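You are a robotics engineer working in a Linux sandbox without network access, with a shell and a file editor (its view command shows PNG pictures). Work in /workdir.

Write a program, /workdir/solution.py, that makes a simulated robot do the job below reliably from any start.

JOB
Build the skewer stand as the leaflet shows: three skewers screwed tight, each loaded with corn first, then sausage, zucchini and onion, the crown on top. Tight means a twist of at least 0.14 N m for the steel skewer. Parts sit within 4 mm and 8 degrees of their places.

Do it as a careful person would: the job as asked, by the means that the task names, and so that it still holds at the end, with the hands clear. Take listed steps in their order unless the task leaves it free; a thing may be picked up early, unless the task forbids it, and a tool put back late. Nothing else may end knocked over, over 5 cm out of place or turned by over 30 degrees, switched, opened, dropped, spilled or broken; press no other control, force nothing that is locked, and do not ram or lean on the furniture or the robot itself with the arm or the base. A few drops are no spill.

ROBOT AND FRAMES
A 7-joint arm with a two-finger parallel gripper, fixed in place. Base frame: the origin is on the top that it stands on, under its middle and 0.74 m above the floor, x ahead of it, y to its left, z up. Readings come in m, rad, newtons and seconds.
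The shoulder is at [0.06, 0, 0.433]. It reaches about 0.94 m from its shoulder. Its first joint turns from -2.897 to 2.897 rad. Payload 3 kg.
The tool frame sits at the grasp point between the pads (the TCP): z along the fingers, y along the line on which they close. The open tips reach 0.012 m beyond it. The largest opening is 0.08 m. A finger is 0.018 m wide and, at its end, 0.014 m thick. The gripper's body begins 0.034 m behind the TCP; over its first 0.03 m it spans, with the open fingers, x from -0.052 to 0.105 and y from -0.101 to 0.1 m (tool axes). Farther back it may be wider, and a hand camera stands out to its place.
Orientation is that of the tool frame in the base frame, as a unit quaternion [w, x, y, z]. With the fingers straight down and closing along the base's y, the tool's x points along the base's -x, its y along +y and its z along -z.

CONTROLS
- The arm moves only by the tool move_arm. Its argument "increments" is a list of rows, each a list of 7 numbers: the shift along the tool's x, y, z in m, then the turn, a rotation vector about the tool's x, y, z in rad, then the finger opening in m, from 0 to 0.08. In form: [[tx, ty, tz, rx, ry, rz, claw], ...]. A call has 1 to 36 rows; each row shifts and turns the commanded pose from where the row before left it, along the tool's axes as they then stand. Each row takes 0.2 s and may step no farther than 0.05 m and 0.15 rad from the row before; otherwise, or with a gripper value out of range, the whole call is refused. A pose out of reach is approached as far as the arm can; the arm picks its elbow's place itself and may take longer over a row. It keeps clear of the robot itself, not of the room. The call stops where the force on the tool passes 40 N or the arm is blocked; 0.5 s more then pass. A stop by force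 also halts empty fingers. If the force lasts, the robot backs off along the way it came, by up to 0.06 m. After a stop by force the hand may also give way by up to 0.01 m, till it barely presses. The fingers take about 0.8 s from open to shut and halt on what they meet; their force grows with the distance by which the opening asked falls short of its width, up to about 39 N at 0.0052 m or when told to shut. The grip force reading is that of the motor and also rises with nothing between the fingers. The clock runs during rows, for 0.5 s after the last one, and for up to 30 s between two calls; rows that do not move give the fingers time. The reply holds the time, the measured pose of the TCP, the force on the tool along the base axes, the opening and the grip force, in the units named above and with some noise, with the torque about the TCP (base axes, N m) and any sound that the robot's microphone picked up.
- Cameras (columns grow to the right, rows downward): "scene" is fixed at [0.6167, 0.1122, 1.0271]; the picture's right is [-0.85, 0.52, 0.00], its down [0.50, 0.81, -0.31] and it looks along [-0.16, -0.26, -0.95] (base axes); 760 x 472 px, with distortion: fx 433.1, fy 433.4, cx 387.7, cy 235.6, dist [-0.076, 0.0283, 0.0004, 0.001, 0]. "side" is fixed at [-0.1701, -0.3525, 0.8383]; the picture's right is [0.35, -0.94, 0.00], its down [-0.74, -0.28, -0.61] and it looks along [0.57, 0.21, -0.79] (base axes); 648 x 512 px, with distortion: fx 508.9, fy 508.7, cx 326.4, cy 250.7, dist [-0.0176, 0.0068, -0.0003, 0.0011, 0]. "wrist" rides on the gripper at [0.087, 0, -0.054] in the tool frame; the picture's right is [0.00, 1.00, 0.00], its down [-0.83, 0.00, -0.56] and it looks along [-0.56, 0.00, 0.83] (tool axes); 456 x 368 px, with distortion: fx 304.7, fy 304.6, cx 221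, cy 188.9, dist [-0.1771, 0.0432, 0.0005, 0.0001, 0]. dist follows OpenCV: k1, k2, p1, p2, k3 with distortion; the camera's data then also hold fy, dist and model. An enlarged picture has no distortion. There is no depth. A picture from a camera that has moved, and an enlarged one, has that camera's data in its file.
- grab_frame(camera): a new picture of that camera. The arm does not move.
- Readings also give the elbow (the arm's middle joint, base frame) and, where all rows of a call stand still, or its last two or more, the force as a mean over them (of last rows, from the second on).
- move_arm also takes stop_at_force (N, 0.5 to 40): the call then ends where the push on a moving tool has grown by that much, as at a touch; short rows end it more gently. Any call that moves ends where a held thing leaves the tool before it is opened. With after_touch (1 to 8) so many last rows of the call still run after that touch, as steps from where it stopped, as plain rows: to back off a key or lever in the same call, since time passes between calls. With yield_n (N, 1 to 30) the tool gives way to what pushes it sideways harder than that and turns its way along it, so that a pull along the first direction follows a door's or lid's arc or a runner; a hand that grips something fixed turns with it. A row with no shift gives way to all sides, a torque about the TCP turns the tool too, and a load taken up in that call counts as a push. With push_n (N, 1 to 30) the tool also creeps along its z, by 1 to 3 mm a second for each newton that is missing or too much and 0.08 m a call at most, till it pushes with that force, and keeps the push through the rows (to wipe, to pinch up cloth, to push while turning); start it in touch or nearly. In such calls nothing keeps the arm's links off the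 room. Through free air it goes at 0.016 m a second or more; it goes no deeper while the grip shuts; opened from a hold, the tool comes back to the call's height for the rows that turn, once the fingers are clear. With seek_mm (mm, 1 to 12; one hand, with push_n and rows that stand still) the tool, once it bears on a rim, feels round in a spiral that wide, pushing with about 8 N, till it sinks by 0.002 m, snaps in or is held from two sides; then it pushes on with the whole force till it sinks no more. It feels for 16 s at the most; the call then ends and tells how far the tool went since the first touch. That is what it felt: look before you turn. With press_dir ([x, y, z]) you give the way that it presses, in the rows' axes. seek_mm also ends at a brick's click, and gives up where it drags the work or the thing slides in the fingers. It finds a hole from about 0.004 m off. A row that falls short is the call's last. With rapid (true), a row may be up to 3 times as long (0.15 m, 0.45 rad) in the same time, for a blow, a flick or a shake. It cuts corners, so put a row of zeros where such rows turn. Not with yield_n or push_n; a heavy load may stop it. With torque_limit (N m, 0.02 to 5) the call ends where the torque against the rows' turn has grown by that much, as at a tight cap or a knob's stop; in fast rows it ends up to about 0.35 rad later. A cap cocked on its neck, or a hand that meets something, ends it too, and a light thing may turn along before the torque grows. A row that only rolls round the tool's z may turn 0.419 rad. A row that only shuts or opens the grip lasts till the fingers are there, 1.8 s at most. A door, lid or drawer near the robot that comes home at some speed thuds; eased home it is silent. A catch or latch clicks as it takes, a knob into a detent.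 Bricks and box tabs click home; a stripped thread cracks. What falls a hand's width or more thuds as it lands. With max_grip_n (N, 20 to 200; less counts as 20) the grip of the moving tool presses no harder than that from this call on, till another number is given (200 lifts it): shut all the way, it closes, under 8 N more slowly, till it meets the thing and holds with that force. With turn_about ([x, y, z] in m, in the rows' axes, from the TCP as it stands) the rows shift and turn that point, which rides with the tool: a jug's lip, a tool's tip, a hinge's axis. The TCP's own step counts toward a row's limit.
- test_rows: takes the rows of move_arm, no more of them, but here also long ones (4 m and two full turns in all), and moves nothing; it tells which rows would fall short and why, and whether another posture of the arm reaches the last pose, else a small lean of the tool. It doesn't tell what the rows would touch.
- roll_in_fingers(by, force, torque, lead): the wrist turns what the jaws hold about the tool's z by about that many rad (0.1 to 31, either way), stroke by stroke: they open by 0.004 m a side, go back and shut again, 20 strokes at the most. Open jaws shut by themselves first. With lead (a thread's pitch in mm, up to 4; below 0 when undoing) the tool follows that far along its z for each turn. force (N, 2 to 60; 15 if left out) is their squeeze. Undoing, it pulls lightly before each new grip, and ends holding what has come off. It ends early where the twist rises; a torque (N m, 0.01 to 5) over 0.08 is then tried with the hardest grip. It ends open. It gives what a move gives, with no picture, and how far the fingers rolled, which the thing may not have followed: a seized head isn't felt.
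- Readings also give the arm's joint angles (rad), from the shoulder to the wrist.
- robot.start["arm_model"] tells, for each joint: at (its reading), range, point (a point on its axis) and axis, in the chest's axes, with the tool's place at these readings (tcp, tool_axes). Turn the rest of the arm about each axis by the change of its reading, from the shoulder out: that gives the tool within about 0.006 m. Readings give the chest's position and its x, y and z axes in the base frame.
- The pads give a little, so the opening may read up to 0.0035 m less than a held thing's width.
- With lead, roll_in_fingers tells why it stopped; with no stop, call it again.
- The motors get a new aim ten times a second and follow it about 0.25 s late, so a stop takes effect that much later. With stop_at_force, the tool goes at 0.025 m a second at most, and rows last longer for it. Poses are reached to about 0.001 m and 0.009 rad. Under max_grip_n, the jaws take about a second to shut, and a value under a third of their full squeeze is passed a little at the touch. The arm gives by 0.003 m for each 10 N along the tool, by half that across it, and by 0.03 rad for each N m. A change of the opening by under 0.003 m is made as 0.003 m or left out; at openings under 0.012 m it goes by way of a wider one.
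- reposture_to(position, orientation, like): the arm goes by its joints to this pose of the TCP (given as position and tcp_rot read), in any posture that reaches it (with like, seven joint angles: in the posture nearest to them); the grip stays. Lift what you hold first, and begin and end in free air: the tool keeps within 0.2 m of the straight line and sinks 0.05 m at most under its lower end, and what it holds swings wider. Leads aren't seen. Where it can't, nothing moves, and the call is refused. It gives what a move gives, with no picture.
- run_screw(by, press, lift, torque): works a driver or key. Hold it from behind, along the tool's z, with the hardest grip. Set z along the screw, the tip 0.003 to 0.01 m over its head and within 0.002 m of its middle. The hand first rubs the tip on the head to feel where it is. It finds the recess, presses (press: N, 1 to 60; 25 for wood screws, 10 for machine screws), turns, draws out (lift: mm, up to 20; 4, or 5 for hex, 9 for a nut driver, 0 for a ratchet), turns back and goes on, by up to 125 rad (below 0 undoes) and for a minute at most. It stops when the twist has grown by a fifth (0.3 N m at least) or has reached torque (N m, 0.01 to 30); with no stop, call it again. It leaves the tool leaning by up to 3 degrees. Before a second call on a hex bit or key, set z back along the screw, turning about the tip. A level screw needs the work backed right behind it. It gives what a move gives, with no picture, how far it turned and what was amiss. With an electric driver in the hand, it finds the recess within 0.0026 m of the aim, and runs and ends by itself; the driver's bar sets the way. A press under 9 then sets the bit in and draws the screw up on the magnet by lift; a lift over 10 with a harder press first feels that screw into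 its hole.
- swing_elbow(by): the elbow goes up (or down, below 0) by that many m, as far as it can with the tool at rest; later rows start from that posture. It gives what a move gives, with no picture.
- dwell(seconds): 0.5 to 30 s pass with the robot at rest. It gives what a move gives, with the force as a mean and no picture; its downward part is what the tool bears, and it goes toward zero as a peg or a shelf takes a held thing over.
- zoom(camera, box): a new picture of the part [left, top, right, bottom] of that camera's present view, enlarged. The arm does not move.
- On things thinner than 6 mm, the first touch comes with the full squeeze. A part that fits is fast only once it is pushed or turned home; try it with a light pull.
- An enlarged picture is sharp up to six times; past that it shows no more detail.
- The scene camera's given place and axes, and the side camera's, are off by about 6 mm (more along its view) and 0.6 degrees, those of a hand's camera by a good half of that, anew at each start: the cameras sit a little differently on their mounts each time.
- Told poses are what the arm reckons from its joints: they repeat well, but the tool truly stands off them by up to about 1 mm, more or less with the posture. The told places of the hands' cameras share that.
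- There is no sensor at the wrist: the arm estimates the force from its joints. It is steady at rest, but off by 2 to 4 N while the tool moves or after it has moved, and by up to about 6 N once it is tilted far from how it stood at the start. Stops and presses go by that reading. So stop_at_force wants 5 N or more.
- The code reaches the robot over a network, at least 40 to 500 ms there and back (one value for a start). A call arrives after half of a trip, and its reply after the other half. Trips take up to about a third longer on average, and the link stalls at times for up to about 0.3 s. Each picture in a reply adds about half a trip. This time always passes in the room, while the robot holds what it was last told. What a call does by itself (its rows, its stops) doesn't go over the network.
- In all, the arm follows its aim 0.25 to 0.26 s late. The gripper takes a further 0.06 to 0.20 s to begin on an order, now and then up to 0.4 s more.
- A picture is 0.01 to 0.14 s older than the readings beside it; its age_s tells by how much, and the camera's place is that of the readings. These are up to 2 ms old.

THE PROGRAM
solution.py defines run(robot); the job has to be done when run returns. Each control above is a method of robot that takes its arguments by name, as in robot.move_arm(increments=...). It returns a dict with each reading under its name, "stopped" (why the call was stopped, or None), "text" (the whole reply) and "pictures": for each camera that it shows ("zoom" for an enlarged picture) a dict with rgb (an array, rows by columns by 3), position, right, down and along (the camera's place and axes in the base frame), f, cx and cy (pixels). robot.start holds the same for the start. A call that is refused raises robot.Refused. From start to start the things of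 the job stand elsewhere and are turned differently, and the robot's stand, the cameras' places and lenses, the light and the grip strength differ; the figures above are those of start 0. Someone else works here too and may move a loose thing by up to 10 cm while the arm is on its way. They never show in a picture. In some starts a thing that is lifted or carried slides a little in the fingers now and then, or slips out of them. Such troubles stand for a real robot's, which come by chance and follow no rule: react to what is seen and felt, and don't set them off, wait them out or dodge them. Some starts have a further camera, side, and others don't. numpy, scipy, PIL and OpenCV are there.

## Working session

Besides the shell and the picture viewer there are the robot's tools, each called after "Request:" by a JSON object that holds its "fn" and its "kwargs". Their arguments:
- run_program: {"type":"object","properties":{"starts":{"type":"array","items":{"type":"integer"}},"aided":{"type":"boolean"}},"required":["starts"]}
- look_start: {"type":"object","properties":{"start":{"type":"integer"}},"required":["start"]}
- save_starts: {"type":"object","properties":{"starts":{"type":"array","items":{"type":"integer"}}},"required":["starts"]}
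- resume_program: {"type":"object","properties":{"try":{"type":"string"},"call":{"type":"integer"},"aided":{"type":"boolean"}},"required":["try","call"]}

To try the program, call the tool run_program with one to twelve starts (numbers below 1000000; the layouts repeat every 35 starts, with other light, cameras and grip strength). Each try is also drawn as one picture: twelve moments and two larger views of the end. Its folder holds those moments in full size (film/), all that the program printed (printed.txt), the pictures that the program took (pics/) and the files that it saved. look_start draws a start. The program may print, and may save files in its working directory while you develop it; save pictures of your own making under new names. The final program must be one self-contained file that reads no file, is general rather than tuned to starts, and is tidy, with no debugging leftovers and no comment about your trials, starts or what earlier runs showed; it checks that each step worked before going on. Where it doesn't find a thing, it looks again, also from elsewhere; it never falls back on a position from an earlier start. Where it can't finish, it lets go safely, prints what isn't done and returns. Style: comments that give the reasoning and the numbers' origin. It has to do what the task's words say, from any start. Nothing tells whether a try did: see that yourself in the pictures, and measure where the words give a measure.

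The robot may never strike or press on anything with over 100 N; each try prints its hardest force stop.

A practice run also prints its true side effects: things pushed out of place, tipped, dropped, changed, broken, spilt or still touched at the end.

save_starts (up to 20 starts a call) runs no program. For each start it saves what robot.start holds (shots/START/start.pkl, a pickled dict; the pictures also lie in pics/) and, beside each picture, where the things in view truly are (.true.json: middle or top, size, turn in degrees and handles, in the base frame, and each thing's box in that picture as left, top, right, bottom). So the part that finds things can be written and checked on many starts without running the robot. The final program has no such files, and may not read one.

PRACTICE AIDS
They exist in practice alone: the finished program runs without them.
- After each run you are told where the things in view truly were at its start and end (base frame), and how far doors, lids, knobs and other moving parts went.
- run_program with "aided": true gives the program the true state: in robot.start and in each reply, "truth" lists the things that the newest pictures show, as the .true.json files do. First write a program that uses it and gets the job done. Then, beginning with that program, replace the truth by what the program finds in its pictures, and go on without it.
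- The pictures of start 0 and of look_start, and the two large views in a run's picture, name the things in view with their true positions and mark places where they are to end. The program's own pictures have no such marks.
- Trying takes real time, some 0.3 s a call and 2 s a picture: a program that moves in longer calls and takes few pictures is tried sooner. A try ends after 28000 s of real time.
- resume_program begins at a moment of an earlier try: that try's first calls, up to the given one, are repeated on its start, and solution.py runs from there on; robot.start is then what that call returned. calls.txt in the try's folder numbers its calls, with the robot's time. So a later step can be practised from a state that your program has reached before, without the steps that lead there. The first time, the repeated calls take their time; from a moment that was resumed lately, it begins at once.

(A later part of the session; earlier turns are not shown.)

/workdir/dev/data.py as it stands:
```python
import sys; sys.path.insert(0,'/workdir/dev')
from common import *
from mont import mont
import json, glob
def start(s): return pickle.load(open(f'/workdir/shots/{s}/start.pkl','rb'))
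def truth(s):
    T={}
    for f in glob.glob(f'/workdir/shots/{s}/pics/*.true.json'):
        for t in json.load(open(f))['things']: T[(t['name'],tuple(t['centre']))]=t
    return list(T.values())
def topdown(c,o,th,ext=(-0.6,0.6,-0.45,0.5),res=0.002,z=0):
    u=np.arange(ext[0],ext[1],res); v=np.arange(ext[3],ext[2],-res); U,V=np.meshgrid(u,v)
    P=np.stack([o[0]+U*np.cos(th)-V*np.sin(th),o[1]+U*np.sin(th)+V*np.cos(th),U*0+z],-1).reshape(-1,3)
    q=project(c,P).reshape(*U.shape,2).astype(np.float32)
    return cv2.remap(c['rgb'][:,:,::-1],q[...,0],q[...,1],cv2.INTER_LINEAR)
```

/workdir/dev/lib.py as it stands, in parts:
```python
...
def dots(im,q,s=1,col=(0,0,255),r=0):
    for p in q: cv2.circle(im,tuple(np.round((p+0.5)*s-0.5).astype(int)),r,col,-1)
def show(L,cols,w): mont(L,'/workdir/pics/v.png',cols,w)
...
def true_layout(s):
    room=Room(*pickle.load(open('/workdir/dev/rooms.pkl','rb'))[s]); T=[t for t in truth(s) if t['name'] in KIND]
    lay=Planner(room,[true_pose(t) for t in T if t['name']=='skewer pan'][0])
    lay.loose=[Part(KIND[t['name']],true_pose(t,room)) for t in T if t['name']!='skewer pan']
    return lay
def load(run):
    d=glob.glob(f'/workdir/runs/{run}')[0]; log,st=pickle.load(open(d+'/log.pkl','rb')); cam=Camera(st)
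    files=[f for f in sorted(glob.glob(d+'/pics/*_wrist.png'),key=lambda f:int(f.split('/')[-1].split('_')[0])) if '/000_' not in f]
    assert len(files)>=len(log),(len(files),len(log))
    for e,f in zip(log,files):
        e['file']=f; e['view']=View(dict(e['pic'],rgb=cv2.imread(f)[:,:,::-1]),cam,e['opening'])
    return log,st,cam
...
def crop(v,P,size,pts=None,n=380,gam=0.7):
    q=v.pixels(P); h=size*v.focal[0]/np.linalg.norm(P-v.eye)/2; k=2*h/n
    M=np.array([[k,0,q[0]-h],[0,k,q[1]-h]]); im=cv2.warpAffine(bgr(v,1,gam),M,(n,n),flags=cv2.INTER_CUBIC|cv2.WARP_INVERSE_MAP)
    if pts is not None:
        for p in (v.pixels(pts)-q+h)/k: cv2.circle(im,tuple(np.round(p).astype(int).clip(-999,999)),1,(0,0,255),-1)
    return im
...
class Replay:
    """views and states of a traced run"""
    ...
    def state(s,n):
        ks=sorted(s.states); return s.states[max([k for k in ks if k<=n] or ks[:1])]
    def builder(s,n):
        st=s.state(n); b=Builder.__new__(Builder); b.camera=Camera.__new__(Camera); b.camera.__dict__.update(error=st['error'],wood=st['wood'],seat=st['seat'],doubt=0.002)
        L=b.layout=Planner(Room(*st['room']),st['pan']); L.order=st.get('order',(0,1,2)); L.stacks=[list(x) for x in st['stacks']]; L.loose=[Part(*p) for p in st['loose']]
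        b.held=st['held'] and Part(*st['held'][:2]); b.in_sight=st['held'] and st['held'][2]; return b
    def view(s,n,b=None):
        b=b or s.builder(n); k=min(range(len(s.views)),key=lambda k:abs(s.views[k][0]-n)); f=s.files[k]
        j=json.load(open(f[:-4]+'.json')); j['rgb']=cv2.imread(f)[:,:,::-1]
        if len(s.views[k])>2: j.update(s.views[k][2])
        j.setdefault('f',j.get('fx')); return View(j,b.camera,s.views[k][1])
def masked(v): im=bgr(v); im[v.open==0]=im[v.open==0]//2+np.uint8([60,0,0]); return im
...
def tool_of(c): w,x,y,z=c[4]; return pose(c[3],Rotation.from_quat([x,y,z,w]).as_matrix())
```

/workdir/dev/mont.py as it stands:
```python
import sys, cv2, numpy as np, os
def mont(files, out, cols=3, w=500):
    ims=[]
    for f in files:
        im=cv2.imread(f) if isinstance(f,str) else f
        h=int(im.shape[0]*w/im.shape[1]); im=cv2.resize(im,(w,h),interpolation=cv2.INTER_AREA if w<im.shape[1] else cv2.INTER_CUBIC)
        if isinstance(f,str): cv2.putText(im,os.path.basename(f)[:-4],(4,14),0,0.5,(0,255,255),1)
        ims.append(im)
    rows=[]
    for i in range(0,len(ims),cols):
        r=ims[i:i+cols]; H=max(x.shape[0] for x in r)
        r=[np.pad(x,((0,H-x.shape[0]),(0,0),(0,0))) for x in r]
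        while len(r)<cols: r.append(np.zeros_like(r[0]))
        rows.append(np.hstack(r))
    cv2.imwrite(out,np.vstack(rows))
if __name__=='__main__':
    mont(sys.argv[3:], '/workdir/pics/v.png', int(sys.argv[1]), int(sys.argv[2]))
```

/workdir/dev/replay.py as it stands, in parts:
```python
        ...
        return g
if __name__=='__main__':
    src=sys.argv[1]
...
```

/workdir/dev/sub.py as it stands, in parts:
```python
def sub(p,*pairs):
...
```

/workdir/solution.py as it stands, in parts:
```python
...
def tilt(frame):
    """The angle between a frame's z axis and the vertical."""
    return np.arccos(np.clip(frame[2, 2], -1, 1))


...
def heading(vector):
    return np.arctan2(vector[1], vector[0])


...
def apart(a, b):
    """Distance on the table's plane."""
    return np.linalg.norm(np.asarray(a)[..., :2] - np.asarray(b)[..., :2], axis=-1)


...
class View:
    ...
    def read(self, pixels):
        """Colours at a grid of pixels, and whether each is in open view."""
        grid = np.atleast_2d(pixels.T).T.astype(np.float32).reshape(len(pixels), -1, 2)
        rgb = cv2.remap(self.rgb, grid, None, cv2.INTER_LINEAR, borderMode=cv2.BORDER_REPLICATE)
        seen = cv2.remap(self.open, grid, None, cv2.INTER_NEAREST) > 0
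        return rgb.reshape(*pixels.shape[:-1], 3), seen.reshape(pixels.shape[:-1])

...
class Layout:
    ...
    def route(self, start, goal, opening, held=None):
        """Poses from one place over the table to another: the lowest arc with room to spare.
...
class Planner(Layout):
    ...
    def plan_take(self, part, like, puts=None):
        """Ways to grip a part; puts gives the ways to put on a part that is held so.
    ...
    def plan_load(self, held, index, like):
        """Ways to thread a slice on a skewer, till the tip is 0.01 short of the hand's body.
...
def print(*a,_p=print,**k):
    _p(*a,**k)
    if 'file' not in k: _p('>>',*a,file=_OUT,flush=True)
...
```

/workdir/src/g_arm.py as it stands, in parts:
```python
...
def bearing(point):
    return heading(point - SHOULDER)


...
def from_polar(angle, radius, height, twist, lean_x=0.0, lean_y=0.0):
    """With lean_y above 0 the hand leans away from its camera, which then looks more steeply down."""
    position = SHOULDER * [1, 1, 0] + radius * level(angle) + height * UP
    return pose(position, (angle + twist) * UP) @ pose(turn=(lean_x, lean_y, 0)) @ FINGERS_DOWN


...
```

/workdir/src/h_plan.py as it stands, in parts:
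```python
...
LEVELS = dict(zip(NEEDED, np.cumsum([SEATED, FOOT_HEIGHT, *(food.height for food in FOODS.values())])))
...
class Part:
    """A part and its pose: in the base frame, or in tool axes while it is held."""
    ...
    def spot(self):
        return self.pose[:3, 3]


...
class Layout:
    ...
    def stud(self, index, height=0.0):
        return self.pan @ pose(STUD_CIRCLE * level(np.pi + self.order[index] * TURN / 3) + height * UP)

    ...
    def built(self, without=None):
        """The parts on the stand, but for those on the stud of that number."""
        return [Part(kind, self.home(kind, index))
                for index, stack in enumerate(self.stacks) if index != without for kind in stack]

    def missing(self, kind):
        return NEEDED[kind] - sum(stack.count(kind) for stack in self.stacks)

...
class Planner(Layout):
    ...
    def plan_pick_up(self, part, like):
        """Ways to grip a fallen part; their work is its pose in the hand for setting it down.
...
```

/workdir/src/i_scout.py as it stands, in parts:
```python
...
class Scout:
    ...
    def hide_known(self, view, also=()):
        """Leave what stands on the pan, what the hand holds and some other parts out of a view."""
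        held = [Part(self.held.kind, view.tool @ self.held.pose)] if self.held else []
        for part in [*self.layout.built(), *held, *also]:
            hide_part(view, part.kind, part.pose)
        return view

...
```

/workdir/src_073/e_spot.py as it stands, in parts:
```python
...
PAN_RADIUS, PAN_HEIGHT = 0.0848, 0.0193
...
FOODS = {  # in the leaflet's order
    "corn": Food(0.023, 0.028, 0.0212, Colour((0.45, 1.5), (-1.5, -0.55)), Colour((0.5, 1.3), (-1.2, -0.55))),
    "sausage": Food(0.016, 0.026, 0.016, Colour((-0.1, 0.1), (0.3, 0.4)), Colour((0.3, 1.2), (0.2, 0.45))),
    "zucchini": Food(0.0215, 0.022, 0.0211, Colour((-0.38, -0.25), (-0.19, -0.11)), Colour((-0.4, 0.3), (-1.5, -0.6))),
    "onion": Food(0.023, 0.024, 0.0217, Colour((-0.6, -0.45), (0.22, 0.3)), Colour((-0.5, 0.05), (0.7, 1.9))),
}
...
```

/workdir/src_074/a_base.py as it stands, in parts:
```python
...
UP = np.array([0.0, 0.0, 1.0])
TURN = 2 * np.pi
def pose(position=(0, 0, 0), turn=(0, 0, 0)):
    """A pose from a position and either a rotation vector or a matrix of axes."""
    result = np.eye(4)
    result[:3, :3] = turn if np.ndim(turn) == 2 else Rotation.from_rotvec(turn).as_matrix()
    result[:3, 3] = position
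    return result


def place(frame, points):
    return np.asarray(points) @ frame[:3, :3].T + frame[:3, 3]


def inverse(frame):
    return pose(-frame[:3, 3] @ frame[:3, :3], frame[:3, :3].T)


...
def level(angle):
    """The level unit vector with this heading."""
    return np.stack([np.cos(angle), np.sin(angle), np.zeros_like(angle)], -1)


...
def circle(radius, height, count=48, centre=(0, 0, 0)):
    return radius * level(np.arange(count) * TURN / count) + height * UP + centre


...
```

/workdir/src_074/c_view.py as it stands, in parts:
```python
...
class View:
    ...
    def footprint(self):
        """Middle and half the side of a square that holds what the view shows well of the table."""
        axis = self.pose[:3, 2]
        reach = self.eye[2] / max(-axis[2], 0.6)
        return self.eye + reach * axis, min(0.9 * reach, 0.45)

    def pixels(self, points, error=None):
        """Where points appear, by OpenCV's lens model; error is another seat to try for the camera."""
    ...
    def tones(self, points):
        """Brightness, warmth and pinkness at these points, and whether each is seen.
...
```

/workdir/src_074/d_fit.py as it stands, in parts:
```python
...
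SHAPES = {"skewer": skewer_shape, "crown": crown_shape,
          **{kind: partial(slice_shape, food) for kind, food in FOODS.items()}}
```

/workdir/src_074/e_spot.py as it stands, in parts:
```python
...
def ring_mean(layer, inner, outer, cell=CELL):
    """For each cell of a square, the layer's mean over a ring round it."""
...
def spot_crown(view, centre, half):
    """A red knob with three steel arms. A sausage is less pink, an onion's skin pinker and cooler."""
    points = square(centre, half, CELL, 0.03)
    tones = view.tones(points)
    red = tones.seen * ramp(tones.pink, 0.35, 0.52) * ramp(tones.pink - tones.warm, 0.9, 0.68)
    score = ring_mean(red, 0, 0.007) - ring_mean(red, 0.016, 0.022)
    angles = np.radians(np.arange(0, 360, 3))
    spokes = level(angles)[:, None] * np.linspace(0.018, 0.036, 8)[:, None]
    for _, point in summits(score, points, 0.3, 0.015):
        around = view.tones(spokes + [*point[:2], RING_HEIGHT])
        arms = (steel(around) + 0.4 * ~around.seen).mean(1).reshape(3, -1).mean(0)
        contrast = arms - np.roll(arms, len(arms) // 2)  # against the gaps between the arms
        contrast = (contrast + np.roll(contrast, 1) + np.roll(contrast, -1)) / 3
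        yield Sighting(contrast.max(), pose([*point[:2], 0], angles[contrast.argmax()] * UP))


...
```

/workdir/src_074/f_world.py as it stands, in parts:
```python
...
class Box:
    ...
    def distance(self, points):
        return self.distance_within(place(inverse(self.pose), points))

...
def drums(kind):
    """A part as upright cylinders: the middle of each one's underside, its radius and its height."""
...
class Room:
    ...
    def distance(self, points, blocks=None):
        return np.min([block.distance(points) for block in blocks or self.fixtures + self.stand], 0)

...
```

View /workdir/runs/075_start163/film.png

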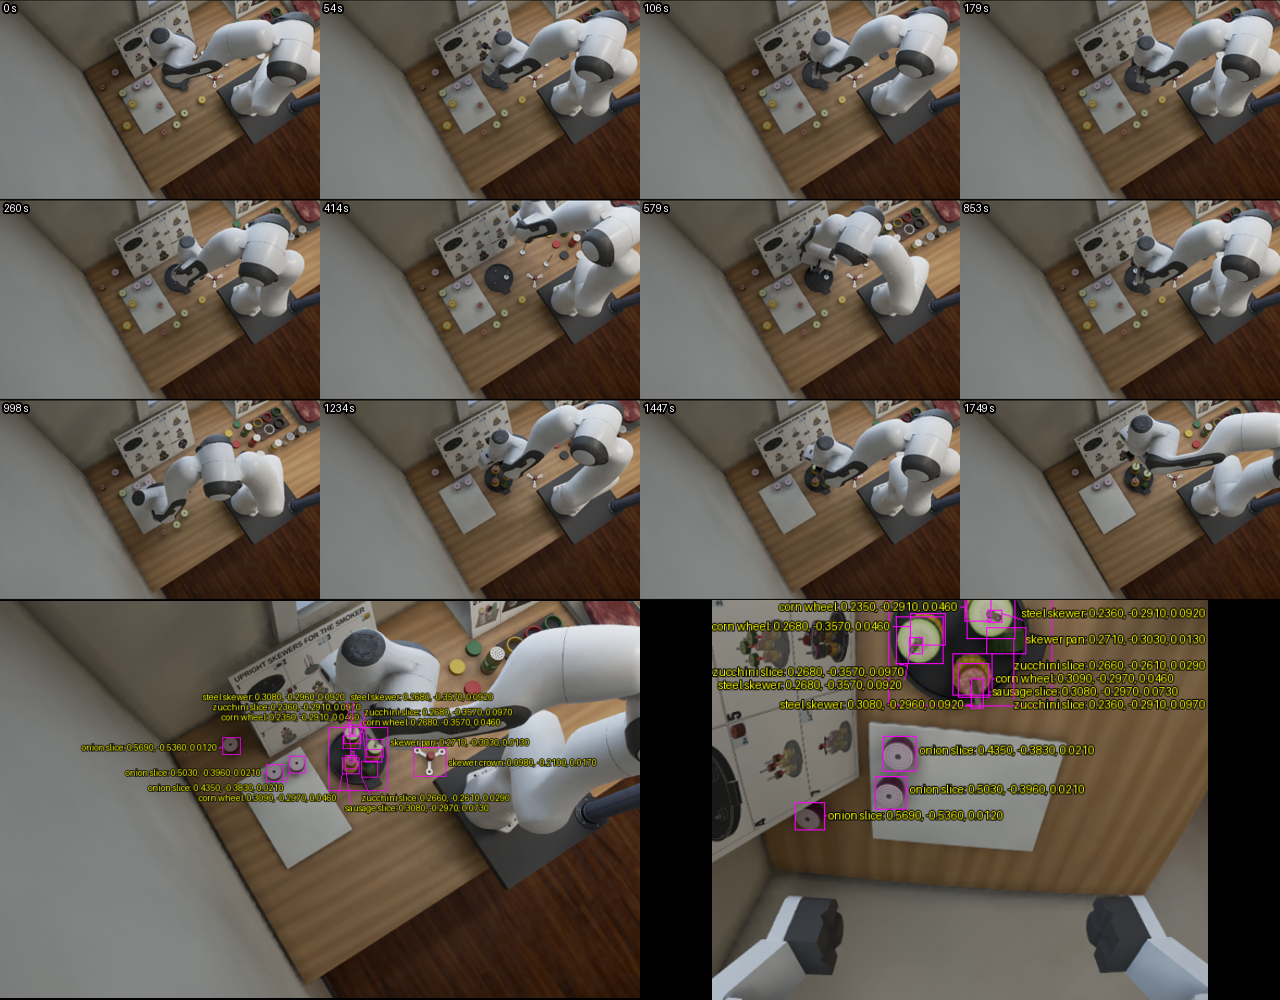

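```bash
cd /workdir/dev; export OMP_NUM_THREADS=1; cat > t1.py <<'E'
from lib import *
R=Replay('075_start174')
last=None
for n in sorted(R.states):
    cr=[(p[1][:2,3].round(4).tolist(),round(np.degrees(heading(p[1][:3,0]))%120),round(float(p[2]),2)) for p in R.states[n]['loose'] if p[0]=='crown']
    if cr!=last: print(n,cr)
    last=cr
start,F=pickle.load(open(R.dir+'/full.pkl','rb'))
for k in range(634,682):
    n,a,o=F[k]
    if n=='test_rows': print(k+1,o['text'][:400])
for n in (635,648,657,666,675,680):
    b=R.builder(n); L=b.layout; c=[c for c in R.calls if c[0]<=n and c[3] is not None][-1]; T=tool_of(c)
    p=max([p for p in L.loose if p.kind=='crown'],key=lambda p:p.belief)
    P=L.plan_take(p,T,lambda h:L.plan_load(h,2,T))
    print(n,p.spot,len(P),[(round(q.merit,4),round(q.gap,4),round(np.pi-tilt(q.path[0]),2),round(L.route(T,q.path[-1],0.08).gap,4)) for q in P[:4]])
E
python3 t1.py
cat > t2.py <<'E'
from lib import *
import os
rows=[]
for d in sorted(glob.glob('/workdir/runs/0[5-7]*_start*')):
    if not os.path.exists(d+'/states.pkl'): continue
    src=open(d+'/solution.py').read()
    if 'e41' in src or 'e42' in src or '_DROP' in src: continue
    try: R=Replay(os.path.basename(d))
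    except Exception as e: continue
    if not R.calls: continue
    for c in R.calls:
        if c[9] and 'left the tool' in c[9]:
            st=R.state(c[0]); print(os.path.basename(d),c[0],c[9][11:18],'z %.3f'%c[3][2],'from pan %.3f'%apart(c[3],st['pan'][:3,3]),[len(s) for s in st['stacks']])
E
python3 t2.py; head -50 e42.py
```

```text
26 []
41 [([0.2485, -0.0104], 117, 1.0)]
67 [([0.2375, -0.023], 75, 1.0)]
186 [([0.2317, -0.0258], 69, 1.0)]
571 [([0.2317, -0.0258], 69, 1.0), ([0.2484, -0.0135], 114, 0.21)]
573 [([0.2485, -0.0199], 33, 1.0), ([0.2484, -0.0135], 114, 0.12)]
661 [([0.2435, -0.0174], 99, 1.0)]
670 [([0.2337, -0.023], 69, 1.0)]
680 [([0.2315, -0.0234], 72, 1.0)]
683 [([0.2321, -0.0232], 72, 1.0)]
687 []
676 every row is in reach
635 [ 0.2485 -0.0199  0.    ] 0 []
648 [ 0.2485 -0.0199  0.    ] 0 []
657 [ 0.2485 -0.0199  0.    ] 0 []
666 [ 0.2435 -0.0174  0.    ] 0 []
675 [ 0.2337 -0.023   0.    ] 6 [(np.float64(-0.008), np.float64(0.0072), np.float64(0.75), np.float64(0.0261)), (np.float64(-0.008), np.float64(0.0072), np.float64(0.75), np.float64(0.0276)), (np.float64(-0.008), np.float64(0.0072), np.float64(0.75), np.float64(0.0086)), (np.float64(-0.0105), np.float64(0.0033), np.float64(0.6), np.float64(0.0294))]
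680 [ 0.2315 -0.0234  0.    ] 6 [(np.float64(-0.0055), np.float64(0.0085), np.float64(0.75), np.float64(0.03)), (np.float64(-0.0055), np.float64(0.0085), np.float64(0.75), np.float64(0.03)), (np.float64(-0.0055), np.float64(0.0085), np.float64(0.75), np.float64(0.0089)), (np.float64(-0.0084), np.float64(0.0043), np.float64(0.6), np.float64(0.03))]
# practice rig: each part of the kinds in DROP is let go once somewhere on its way
DROP={('skewer',3),('skewer',2),('corn',3),('sausage',2),('zucchini',1),('onion',2),('corn',1),('onion',3),('crown',1)}; _dropped=set(); _lower=Handler.lower_onto
def _drop_first(self,plan,deep):
    key=(self.held.kind,self.layout.missing(self.held.kind))
    if key in DROP and key not in _dropped:
        _dropped.add(key); rng=np.random.default_rng(int(abs(self.layout.pan[0,3])*1e6)+len(_dropped))
        path=self.layout.route(self.arm.tool,plan.path[-1],0.01,self.held).path
        steps=[s for a,b in zip([self.arm.tool,*path],path) for s in straight(a,b)]
        high=[k for k,s in enumerate(steps) if s[2,3]>(0.25 if self.held.kind=='skewer' else 0.12)] or [len(steps)-1]; k=int(rng.choice(high))
        self.arm.opening=0.08; self.arm.send(self.arm.rows(steps[:k+3],None,[0.0]*k+[0.08]*3))
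        raise Setback('dropped on purpose at %d of %d'%(k,len(steps)))
    return _lower(self,plan,deep)
Handler.lower_onto=_drop_first
def _run(robot):
    b=Builder(robot)
    for name,step in b.steps().items():
        if 'tighten' in name: continue
        if not b.persist(name,step,b.recover): print('FAILED',name); break
    else: print('done')
TRIES=4Traceback (most recent call last):
  File "/workdir/dev/t2.py", line 13, in <module>
    st=R.state(c[0]); print(os.path.basename(d),c[0],c[9][11:18],'z %.3f'%c[3][2],'from pan %.3f'%apart(c[3],st['pan'][:3,3]),[len(s) for s in st['stacks']])
  File "/workdir/dev/lib.py", line 77, in state
    ks=sorted(s.states); return s.states[max([k for k in ks if k<=n] or ks[:1])]
                                         ~~~^^^^^^^^^^^^^^^^^^^^^^^^^^^^^^^^^^^
ValueError: max() iterable argument is empty
```

```bash
cd /workdir/dev; export OMP_NUM_THREADS=1; sed -i 's/    if not R.calls: continue/    if not R.calls or not R.states: continue/' t2.py; python3 t2.py | awk '{print}' > drops.txt; wc -l drops.txt; awk '{print $NF, $0}' drops.txt | sed 's/.*from pan //' | sort -n | head -30; cat > t1.py <<'E'
from lib import *
ims=[]
for run,ns,P in (('075_start174',(186,571,573,661,670),(0.232,-0.023,0.02)),('074_start166',(64,),(0.215,-0.209,0.02))):
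  R=Replay(run); vs=[v[0] for v in R.views]
  for n in ns:
    n=max(k for k in vs if k<n) if n not in (0,) else n
    b=R.builder(n); v=R.view(n,b); b.hide_known(v)
    f=spot(v,'crown',*v.footprint())
    print(n,'dist %.2f'%np.linalg.norm(v.eye-P),[(one.pose[:2,3].round(4),round(np.degrees(heading(one.pose[:3,0]))%120),round(float(one.score),2)) for one in f][:4])
    im=masked(v)
    for one in f[:1]: dots(im,v.pixels(place(one.pose,SHAPES['crown'](place(inverse(one.pose),v.eye))[:,:3])))
    ims.append(im)
show(ims,3,456)
E
python3 t1.py
```

```text
71 drops.txt
0.022 [1, 1, 0]
0.042 [0, 0, 0]
0.043 [3, 3, 3]
0.043 [4, 4, 4]
0.045 [0, 0, 0]
0.050 [5, 4, 4]
0.053 [1, 1, 1]
0.056 [3, 3, 3]
0.068 [1, 0, 0]
0.075 [5, 4, 4]
0.080 [0, 0, 0]
0.082 [5, 4, 4]
0.116 [4, 4, 4]
0.120 [5, 5, 4]
0.134 [3, 3, 3]
0.135 [0, 0, 0]
0.147 [1, 1, 0]
0.149 [3, 3, 3]
0.151 [1, 1, 0]
0.153 [1, 0, 0]
0.154 [4, 4, 4]
0.156 [1, 0, 0]
0.156 [1, 0, 0]
0.156 [4, 4, 4]
0.157 [0, 0, 0]
0.163 [3, 3, 3]
0.172 [1, 0, 0]
0.173 [0, 0, 0]
0.175 [0, 0, 0]
0.177 [4, 4, 4]
184 dist 0.29 [(array([ 0.2317, -0.0258]), 69, 0.74)]
568 dist 0.38 [(array([ 0.2484, -0.0135]), 114, 0.44)]
571 dist 0.38 [(array([ 0.2485, -0.0199]), 33, 0.36)]
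658 dist 0.31 [(array([ 0.2435, -0.0174]), 99, 0.38)]
667 dist 0.37 [(array([ 0.2337, -0.023 ]), 69, 0.55)]
62 dist 0.26 [(array([ 0.2181, -0.2156]), 18, 0.31)]
```

View /workdir/pics/v.png

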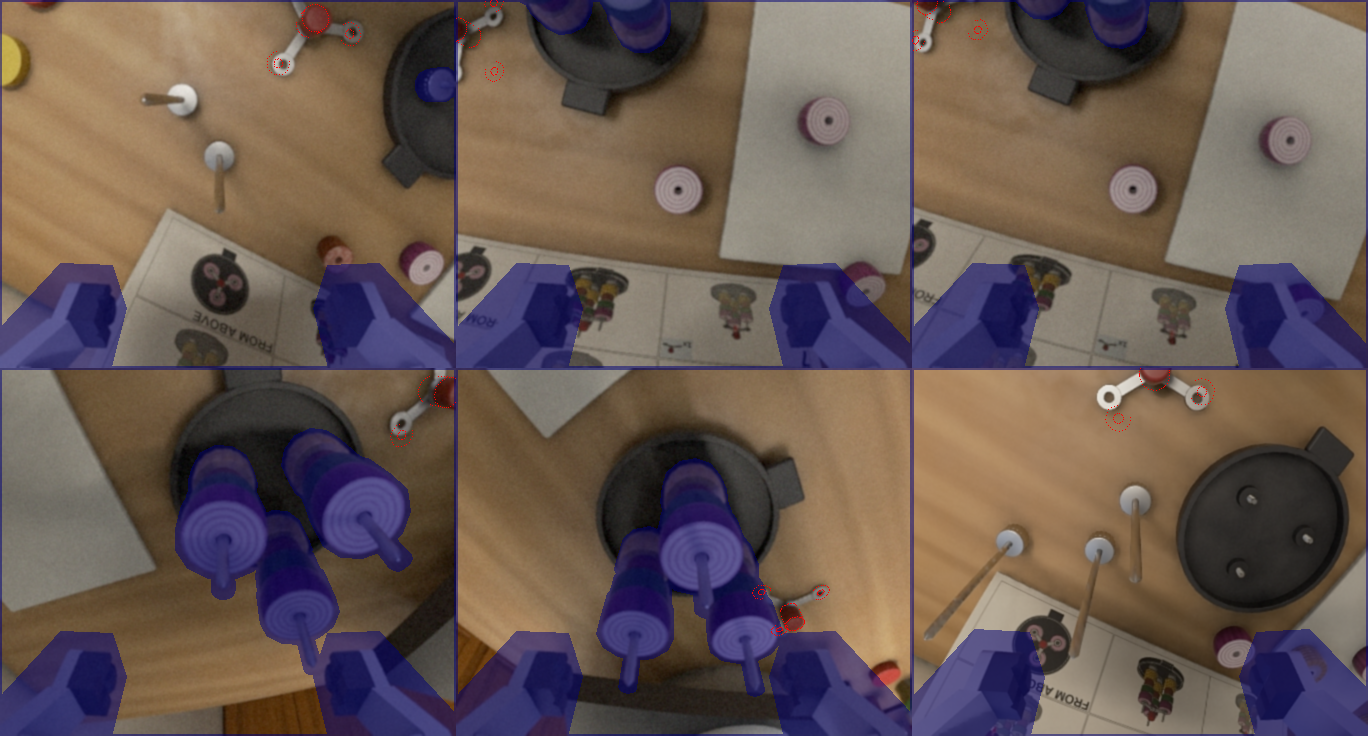

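```bash
cd /workdir/dev; awk '{for(i=1;i<=NF;i++) if($i=="pan" && $(i+1)<0.1) print}' drops.txt; cat ../src/d_fit.py; sed -n 125,200p ../src/e_spot.py
```

```text
059_start70 490 row 6:  z 0.210 from pan 0.056 [3, 3, 3]
064_start108 492 row 6:  z 0.211 from pan 0.075 [5, 4, 4]
069_start117 103 row 31: z 0.332 from pan 0.045 [0, 0, 0]
070_start124 148 row 9:  z 0.330 from pan 0.080 [0, 0, 0]
072_start139 84 row 8:  z 0.154 from pan 0.042 [0, 0, 0]
072_start142 550 row 16: z 0.213 from pan 0.050 [5, 4, 4]
073_start149 490 row 19: z 0.210 from pan 0.082 [5, 4, 4]
073_start152 256 row 17: z 0.331 from pan 0.022 [1, 1, 0]
073_start158 174 row 13: z 0.331 from pan 0.068 [1, 0, 0]
073_start158 409 row 5:  z 0.211 from pan 0.053 [1, 1, 1]
075_start163 508 row 10: z 0.211 from pan 0.043 [3, 3, 3]
075_start171 488 row 16: z 0.196 from pan 0.043 [4, 4, 4]


# ----------------------------------------------------------------------------------- fitting outlines

# A shape is a function of the eye's place (in the shape's axes) that lists the edges in sight, each
# point as its place, the edge's direction and its contrast. Walking along an edge, its inside is on
# the left. The contrast says how the three tones change from the inside out; ANY takes any change.
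ANY, BRIGHTER, DARKER, WARMER, COOLER = (0, 0, 0), (1, 0, 0), (-1, 0, 0), (0, 1, 0), (0, -1, 0)
TONE_AXES = np.array([[1 / 3, 1 / 3, 1 / 3], [1, 0, -1], [1, -2, 1]])
CLEAR_EDGE = 0.12  # change over two pixels; grain alone stays under half of it
FIXED = np.zeros(6)  # no doubt in a pose
Fit = namedtuple("Fit", "pose support count")  # support is the share of the counted points that fit


def edge(points, along, contrast):
    return np.hstack([points, *(np.broadcast_to(one, np.shape(points)) for one in (along, contrast))])


def straight_edge(start, end, contrast, step):
    return edge(line(start, end, step), np.subtract(end, start), contrast)


def round_edge(radius, height, contrast, count, centre=(0, 0, 0), keep=None):
    """A level circle; keep picks its points by their outward directions and places."""
    outward, points = circle(1, 0, count), circle(radius, height, count, centre)
    edges = edge(points, np.cross(UP, outward), contrast)
    return edges if keep is None else edges[keep(outward, points)]


def facing(eye, low, high):
    """Picks the points of a circle by the cosine between their outward direction and the eye."""
    def keep(outward, points):
        cosine = dot(outward, unit(eye - points))[:, 0]
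        return (cosine >= low) & (cosine <= high)
    return keep


class Probe:
    """Strength of a picture's edges across each point of a shape, up to reach from it."""

    def __init__(self, view, shape, frame, reach):
        body, along, contrast = np.hsplit(shape(place(inverse(frame), view.eye)), 3)
        points = place(frame, body)
        pixels = view.pixels(points)
        tangent = unit(view.pixels(place(frame, body + 1e-4 * along)) - pixels)
        normal = tangent[:, ::-1] * [-1, 1]
        self.scale = np.median(np.linalg.norm(points - view.eye, axis=1)) / view.focal[0]  # m a pixel
        self.half = int(np.clip(reach / self.scale, 3, 45))

        # Three strips side by side across each point, averaged against the grain.
        across = np.arange(-self.half - 1, self.half + 2)[None, :, None] * normal[:, None]
        strips = [view.read(pixels[:, None] + across + side * tangent[:, None]) for side in (-1.5, 0, 1.5)]
        rgb, seen = np.mean([colours for colours, _ in strips], 0), strips[1][1]
        slope = (rgb[:, 2:] - rgb[:, :-2]) / (rgb.mean(1, keepdims=True) + 8) @ TONE_AXES.T
        strength = np.where(contrast.any(1)[:, None], (slope * contrast[:, None]).sum(2),
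                            np.linalg.norm(slope * [1, 0.7, 0.5], axis=2))
        in_view = seen[:, self.half - 1:self.half + 4].all(1)
        self.strength = (strength * (seen[:, 2:] & seen[:, :-2]))[in_view]

        # How far each point moves across its edge, in pixels, as the shape's pose (six numbers) and
        # the camera's seat (six more) change.
        nudges = [pose(step[:3], step[3:]) for step in np.eye(6) * 1e-5]
        moved = [view.pixels(place(frame @ nudge, body)) for nudge in nudges]
        moved += [view.pixels(points, view.camera.error @ nudge) for nudge in nudges]
        self.gain = ((np.array(moved) - pixels) * normal).sum(2).T[in_view] / 1e-5

    def score(self, changes, blur):
        """For each change of those twelve numbers, how much edge lies within blur of the moved points."""
        width = max(blur / self.scale, 0.5)
        near = cv2.dilate(self.strength.clip(0, 2.5 * CLEAR_EDGE), np.ones((1, 1 + 2 * int(width / 2))))
        near = cv2.GaussianBlur(near, (2 * int(width) + 3, 1), width / 2 + 0.3)
        near[:, [0, -1]] = 0
        index = np.round(changes @ self.gain.T).astype(int).clip(-self.half, self.half) + self.half
        return near[np.arange(len(near)), index].sum(1)

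    def peaks(self):
        """Where the best edge lies for each point (m, outward), and how clear it is (0 to 1)."""
        offset, rows = np.arange(-self.half, self.half + 1), np.arange(len(self.strength))
        index = (self.strength * np.exp(-0.5 * (offset / self.half) ** 2))[:, 1:-1].argmax(1) + 1
        before, peak, after = (self.strength[rows, index + k] for k in (-1, 0, 1))
        vertex = 0.5 * (after - before) / np.maximum(2 * peak - before - after, 1e-6)  # of their parabola
        clear = (peak > CLEAR_EDGE / 2) & (peak >= before) & (peak >= after)
        return (offset[index] + vertex.clip(-0.5, 0.5)) * self.scale, clear * ramp(peak, 0, CLEAR_EDGE)

    def hits(self, slack):
        """For each point, whether a clear edge lies on it."""
        offset, clear = self.peaks()
        return (clear > 0.5) & (abs(offset) < max(2 * slack, 1.2 * self.scale))


def fit(shape, guess, views, doubt, reach, seat_doubt=FIXED, slack=0.0004):
    """Move a shape from its guessed pose till its edges lie on those in the views.

    doubt holds the spreads of the guess (shifts, then turns, in the shape's axes; 0 holds one fast)
    and reach how far its edges may be off. With seat_doubt the camera's seat is corrected too. slack
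    is how far a real edge may lie from the ideal one: about a pixel, seen from near.
    """
    camera, seat = views[0].camera, views[0].camera.error
    spread, change = np.r_[doubt, seat_doubt], np.zeros(12)

    def frame():
        return guess @ pose(change[:3], change[3:6])

    def probes(within):
        camera.error = seat @ pose(change[6:9], change[9:])
        found = (Probe(view, shape, frame(), within) for view in views)
        return [probe for probe in found if len(probe.gain) >= 8]

    # Textures hold many false edges, so random guesses of the whole outline come first, ever closer
    # round the best so far.
    random = np.random.default_rng(0)
    for share in (1, 0.5, 0.25):
        guesses = random.normal(size=(1500, 12)) * spread * share
        guesses[0] = 0
        scores = (probe.score(guesses, reach * share / 5) for probe in probes(reach * share))
        change += guesses[sum(scores, np.zeros(len(guesses))).argmax()]

    # Then least squares, ever stricter with stray edges. Errors along an outline are not independent:
    # a view counts as a dozen points, however many were read.
    for share in (4, 3, 2, 1.5, 1, 1):
        normal, right = np.eye(12), -change / np.maximum(spread, 1e-12)
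        for probe in probes(2 * slack * share):
            offset, clear = probe.peaks()
            limit = max(slack, probe.scale / 2)
            weight = clear / (1 + (offset / (limit * share)) ** 2) ** 2 * 12 / len(offset) / limit ** 2
            gain = probe.gain * probe.scale * spread
            normal, right = normal + gain.T * weight @ gain, right + gain.T * weight @ offset
        change += np.linalg.solve(normal, right) * spread

    hits = [hit for probe in probes(2 * slack) for hit in probe.hits(slack)]
    return Fit(frame(), np.mean(hits) if hits else 0.0, len(hits))


def likelier(near, wide):
    """A wide search always finds a few more edges in the background, so it has to win clearly."""
    return wide if wide.support > near.support + 0.2 else near


def drum_edges(eye, radius, low, high, waist=None):
    """The outline of an upright cylinder, which may bulge to a waist, and the rim of its top."""
    waist = waist or radius
    spread = np.arccos(min(waist / np.linalg.norm(eye[:2]), 1))
    right, left = (waist * level(heading(eye) + side * spread) for side in (1, -1))
    lower, upper = ((low + share * (high - low)) * UP for share in (0.25, 0.75))
    return np.vstack([round_edge(radius, high, ANY, 36),
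                      round_edge(radius, low, ANY, 36, keep=facing(eye, 0.15, 1)),
                      straight_edge(right + lower, right + upper, ANY, 0.004),
                      straight_edge(left + upper, left + lower, ANY, 0.004)])


def slice_shape(food, eye):
    return np.vstack([round_edge(HOLE_RADIUS, food.height, BRIGHTER, 30),
                      drum_edges(eye, food.face, 0.0, food.height, food.radius)])


def skewer_shape(_eye):
    """Only the top of the foot shows well: its side and the rod mirror the table."""
    return round_edge(FOOT_RADIUS, FOOT_HEIGHT, ANY, 48)


def crown_shape(eye):
    """The knob, and the rings but for where their arms join them."""
    edges = [drum_edges(eye, KNOB_RADIUS, 0.012, KNOB_TOP)]
    for ring in circle(STUD_CIRCLE, 0, 3):
        edges += [round_edge(HOLE_RADIUS, RING_HEIGHT, ANY, 16, ring),
                  round_edge(RING_RADIUS, RING_HEIGHT, ANY, 24, ring, facing(np.zeros(3), -1, 0.7))]
    return np.vstack(edges)


def pan_shape(eye):
    """The dark pan's outline against the table: far rim, near bottom, and the handle."""
    contrast = np.add(BRIGHTER, 0.5 * np.array(WARMER))

    def beside_handle(low, high):
        return lambda outward, points: facing(eye, low, high)(outward, points) & (outward[:, 0] < 0.95)

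    edges = [round_edge(PAN_RADIUS, PAN_HEIGHT, contrast, 120, keep=beside_handle(-1, 0)),
             round_edge(PAN_RADIUS, 0.0, contrast, 120, keep=beside_handle(0.1, 1))]
    # Only the handle's short sides tell the pan's heading, so they are read the most densely.
    for start, end, step in (((0.087, -HANDLE_SIDE), (HANDLE_END - 0.003, -HANDLE_SIDE), 0.001),
                             ((HANDLE_END - 0.003, HANDLE_SIDE), (0.087, HANDLE_SIDE), 0.001),
                             ((HANDLE_END, -0.016), (HANDLE_END, 0.016), 0.004)):
        along = np.subtract(end, start)
        side_in_sight = (eye[:2] - start) @ [along[1], -along[0]] > 0
        height = HANDLE_UNDERSIDE if side_in_sight else HANDLE_TOP
        edges.append(straight_edge((*start, height), (*end, height), contrast, step))
    return np.vstack(edges)


SHAPES = {"skewer": skewer_shape, "crown": crown_shape,
          **{kind: partial(slice_shape, food) for kind, food in FOODS.items()}}
    return [point for _, point in summits(score, points, 0.2, 0.03, cell)
            if room.shows(view.eye, point) and (kind in FOODS or room.shows_steel(point))
            and room.distance(line(point, point + 0.05 * UP, 0.05)).min() > 0.012]


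def slice_match(food, view, middles, axes):
    """For guessed poses of a slice: how much of it a view would show, and how much of that fits."""
    outward = np.tile(circle(1, 0, 18), (4, 1))
    steps = np.repeat([[-3], [-1], [1], [3]], 18, 0)
    # Four rings on the skin and two on each face; all these points stand for about the same area.
    skin = food.radius * outward + steps / 8 * food.height * UP
    faces = food.radius * (0.55 + 0.1 * abs(steps)) * outward + np.sign(steps) * food.height / 2 * UP
    points = np.vstack([skin, faces]) @ axes + middles
    normals = np.vstack([outward, np.sign(steps) * UP]) @ axes
    tones = view.tones(points)
    area = tones.seen * dot(unit(view.eye - points), normals)[..., 0].clip(0)
    on_skin = np.arange(points.shape[1]) < len(skin)
    match = np.where(on_skin, likeness(tones, food.skin), likeness(tones, food.cut))
    return area.sum(1), (area * match).sum(1)


def skewer_match(room, view, middles, axes):
    """The same for a toppled skewer: its upper side is cooler or brighter than what lies on both sides."""
    heights = np.r_[np.repeat([0.004, 0.014], 3), np.linspace(0.026, 0.15, 16)][:, None]
    offsets = np.r_[[-0.006, 0, 0.006] * 2, np.zeros(16)][:, None]  # six points on the foot, then the rod
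    radii = np.where(heights < FOOT_HEIGHT, FOOT_RADIUS, ROD_RADIUS)
    points = middles + (heights - FOOT_HEIGHT / 2) * axes[:, 2:]
    across = unit(np.cross(axes[:, 2:], view.eye - middles))
    left, right = (view.tones(points + side * (radii + 0.0035) * across) for side in (-1, 1))
    inside = view.tones(points + offsets * across + 0.8 * radii * UP)
    step = np.maximum(np.minimum(left.warm, right.warm) - inside.warm,
                      0.5 * (inside.bright - np.maximum(left.bright, right.bright)))
    seen = left.seen & inside.seen & right.seen & room.shows_steel(points)
    return seen.sum(1), (seen * (points[..., 2] > 0) * ramp(step, 0, 0.3)).sum(1)


def fit_askew(kind, middle, views, room):
    """The pose of a slice or a skewer that may lie any way, from guesses ever closer round the best."""
    match = partial(slice_match, FOODS[kind]) if kind in FOODS else partial(skewer_match, room)
    neutral = 0.5 if kind in FOODS else 0.2  # a point that fits less than this counts against a guess
    best, random = np.tile([*middle, 0, 0], (20, 1)), np.random.default_rng(0)
    for shift, turn in zip((0.004, 0.005, 0.004, 0.003, 0.0015, 0.0007), (1.1, 0.4, 0.15, 0.07, 0.04, 0.02)):
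        scatter = random.normal(size=(200, *best.shape)) * (shift, shift, shift, turn, turn)
        guesses = np.vstack([best, *(best + scatter)])
        axes = Rotation.from_rotvec(np.pad(guesses[:, 3:], ((0, 0), (0, 1)))).as_matrix().transpose(0, 2, 1)
        shown, right = np.sum([match(view, guesses[:, None, :3], axes) for view in views], 0)
        order = np.argsort(neutral * shown - right)
        best, winner = guesses[order[:len(best)]], order[0]
    frame = pose(best[0, :3], axes[winner].T)
    if kind in FOODS and tilt(frame) > np.pi / 2:  # its faces are alike
        frame = frame @ FINGERS_DOWN
    return Fit(frame @ pose(-top_of(kind) / 2 * UP), right[winner] / max(shown[winner], 1), shown[winner])


def fallen_pose(kind, middle, views, room):
    """The pose of a slice or a skewer that lies or stands about here, or None if the views show none."""
    found = fit_askew(kind, middle, views, room)
    if kind == "skewer":
        doubt = (0.007, 0.007, 0.008, 0, 0, 0)  # it may stand on the table, in the pan or on a stud
        standing = fit(skewer_shape, pose((*middle[:2], 0.008)), views, doubt, 0.02)
        if standing.support > 0.7 and standing.count > 90:
            return standing.pose
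    elif found.support > 0.55 and tilt(found.pose) < 0.7:  # face up, its edges tell more than its colours
        found = fit(SHAPES[kind], found.pose, views, (0.003, 0.003, 0.003, 0.15, 0.15, 0), 0.008)
        return found.pose if found.support > 0.5 else None
    # A real part fits by 0.8 or more. Any bright edge looks much like a thin rod, so that must fit best.
    return found.pose if found.support > (0.7 if kind in FOODS else 0.78) and found.count > 35 else None
```

```bash
cd /workdir; python3 - <<'E'
import sys; sys.path.insert(0,'dev')
from sub import sub
sub('src/e_spot.py','''    score = ring_mean(red, 0, 0.007) - ring_mean(red, 0.016, 0.022)
''','''    score = ring_mean(red, 0, 0.007) - ring_mean(red, 0.016, 0.022)
    score *= ring_mean(tones.seen, 0, 0.018) > 0.9  # half a knob would give a wrong middle and heading
''')
E
cd dev; export OMP_NUM_THREADS=1; cat > cover.py <<'E'
from lib import *
import time
FLOOR=0.0075
def solid(kind):
    f=FOODS[kind]; return np.vstack([circle(r,z,24) for r in (f.radius,f.radius/2) for z in np.linspace(0,f.height,4)])
def samples(n,seed=0):
    rng=np.random.default_rng(seed); out=[]
    while len(out)<n:
        s=int(rng.integers(35)); kind=list(FOODS)[rng.integers(4)]; f=FOODS[kind]; k=list(FOODS).index(kind); idx=int(rng.integers(3))
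        mode=['rim','flat','lean','top'][len(out)%4]
        L=true_layout(s); below=['skewer']+list(FOODS)[:k]
        L.stacks=[below+[kind]*(i<idx) for i in range(3)]
        keep=[]; cnt={}
        for p in L.loose:
            cnt[p.kind]=cnt.get(p.kind,0)+1
            if cnt[p.kind]<=L.missing(p.kind)-(p.kind==kind): keep.append(p)
        L.loose=keep
        for _ in range(200):
            a=rng.uniform(0,TURN); r=0.085*np.sqrt(rng.uniform()); c=L.pan[:3,3]+r*level(a)
            if mode=='rim': M=pose(c+(FLOOR+f.radius)*UP,np.pi/2*level(rng.uniform(0,TURN)))
            elif mode=='flat': M=pose(c+(FLOOR+f.height/2)*UP)
            elif mode=='lean':
                if not 0.08-f.radius<r<0.078: continue
                t=np.arctan(0.012/(0.08-r+f.radius)); M=pose(c+(FLOOR+f.radius*np.sin(t))*UP,-t*np.cross(UP,level(a)))@pose(f.height/2*UP)
            else:
                if k==0: mode='flat'; continue
                if r>0.015: continue
                M=pose(c+(LEVELS[kind]+f.height/2+0.001)*UP)
                if kind!='onion' : M=pose(c+(LEVELS['sausage']+f.height/2+0.001)*UP)
            P=M@pose(-f.height/2*UP); pts=place(P,solid(kind))
            if mode!='lean' and (apart(pts,L.pan[:3,3])[pts[:,2]<PAN_HEIGHT]>0.08).any(): continue
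            if any((b.distance(pts)<0).any() for p in L.built() for (m,rad,h) in drums(p.kind) for b in [type('B',(),{'distance':lambda s,q,p=p,rad=rad,h=h:np.maximum(apart(q,p.spot)-rad,abs(q[:,2]-p.spot[2]-h/2)-h/2)})()]): continue
            out.append((s,mode,L,Part(kind,P),r)); break
    return out
if __name__=='__main__':
    res={}; t0=time.time()
    for s,mode,L,p,r in samples(int(sys.argv[1])):
        P=L.plan_pick_up(p,from_polar(bearing(p.spot),0.4,0.3,0.5))
        res.setdefault(mode,[]).append(bool(P))
        if not P or len(sys.argv)>2: print(s,mode,p.kind,[len(x) for x in L.stacks],'r %.3f'%r,'ang %.0f'%(np.degrees(heading(place(inverse(L.pan),p.spot)))%120),P and 'gap %.3f'%P[0].gap,flush=True)
    print({m:(sum(v),len(v)) for m,v in res.items()},time.time()-t0)
E
python3 cover.py 80
```

```text
29 rim zucchini [4, 3, 3] r 0.059 ang 9 []
9 flat corn [2, 2, 1] r 0.051 ang 118 []
32 rim zucchini [3, 3, 3] r 0.065 ang 12 []
0 flat onion [5, 5, 4] r 0.046 ang 110 []
15 rim zucchini [3, 3, 3] r 0.055 ang 26 []
29 flat onion [4, 4, 4] r 0.009 ang 107 []
25 top sausage [3, 3, 2] r 0.011 ang 91 []
6 rim zucchini [4, 3, 3] r 0.056 ang 5 []
6 flat zucchini [4, 3, 3] r 0.033 ang 117 []
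15 rim sausage [3, 2, 2] r 0.048 ang 8 []
16 flat zucchini [3, 3, 3] r 0.058 ang 115 []
7 flat corn [2, 1, 1] r 0.039 ang 3 []
30 rim onion [5, 5, 4] r 0.052 ang 115 []
30 rim corn [1, 1, 1] r 0.016 ang 33 []
23 lean onion [5, 5, 4] r 0.069 ang 10 []
25 top onion [5, 5, 4] r 0.009 ang 61 []
20 flat corn [2, 2, 1] r 0.051 ang 1 []
13 top sausage [3, 2, 2] r 0.015 ang 79 []
16 rim corn [2, 1, 1] r 0.055 ang 109 []
10 flat zucchini [4, 3, 3] r 0.055 ang 104 []
20 rim zucchini [4, 3, 3] r 0.056 ang 108 []
30 flat onion [5, 5, 4] r 0.053 ang 13 []
24 lean sausage [3, 2, 2] r 0.067 ang 107 []
12 flat corn [2, 2, 1] r 0.046 ang 114 []
0 rim sausage [3, 2, 2] r 0.048 ang 111 []
26 flat onion [5, 4, 4] r 0.010 ang 120 []
28 top zucchini [4, 4, 3] r 0.009 ang 2 []
13 rim corn [1, 1, 1] r 0.055 ang 84 []
5 flat corn [2, 2, 1] r 0.055 ang 4 []
0 lean sausage [3, 3, 2] r 0.066 ang 109 []
27 flat corn [1, 1, 1] r 0.035 ang 2 []
12 rim corn [1, 1, 1] r 0.019 ang 79 []
5 flat corn [1, 1, 1] r 0.043 ang 118 []
29 rim onion [5, 5, 4] r 0.057 ang 105 []
11 flat onion [5, 4, 4] r 0.052 ang 9 []
14 top zucchini [4, 4, 3] r 0.003 ang 41 []
29 rim zucchini [3, 3, 3] r 0.058 ang 113 []
12 rim zucchini [4, 4, 3] r 0.055 ang 11 []
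28 flat corn [1, 1, 1] r 0.001 ang 23 []
30 rim corn [2, 1, 1] r 0.035 ang 99 []
28 lean zucchini [4, 4, 3] r 0.077 ang 14 []
30 top sausage [3, 3, 2] r 0.010 ang 52 []
12 rim zucchini [4, 4, 3] r 0.060 ang 97 []
33 flat corn [2, 1, 1] r 0.043 ang 113 []
7 rim corn [2, 2, 1] r 0.055 ang 94 []
4 flat corn [1, 1, 1] r 0.048 ang 114 []
29 top onion [5, 5, 4] r 0.014 ang 83 []
8 rim zucchini [4, 3, 3] r 0.052 ang 119 []
24 flat zucchini [4, 3, 3] r 0.040 ang 8 []
{'rim': (1, 20), 'flat': (8, 27), 'lean': (16, 20), 'top': (6, 13)} 162.28647708892822
```

```bash
cd /workdir/dev; export OMP_NUM_THREADS=1; cat > t3.py <<'E'
from lib import *
R=Replay('075_start163'); ims=[]
vs=[v[0] for v in R.views]
for n in [k for k in vs if 44<k<62][:4]:
    b=R.builder(70); v=R.view(n,b); P=b.layout.pan
    pts=np.vstack([place(P,circle(0.080,PAN_HEIGHT,60)),place(P,circle(0.080,0.0075,60)),*[circle(0.011,0.014,20,b.layout.stud(i)[:3,3]) for i in range(3)]])
    ims.append(crop(v,place(P,(0,0,0.01)),0.22,pts,n=640,gam=0.45))
show(ims[:2],2,640)
E
python3 t3.py
```

```text
(no output)
```

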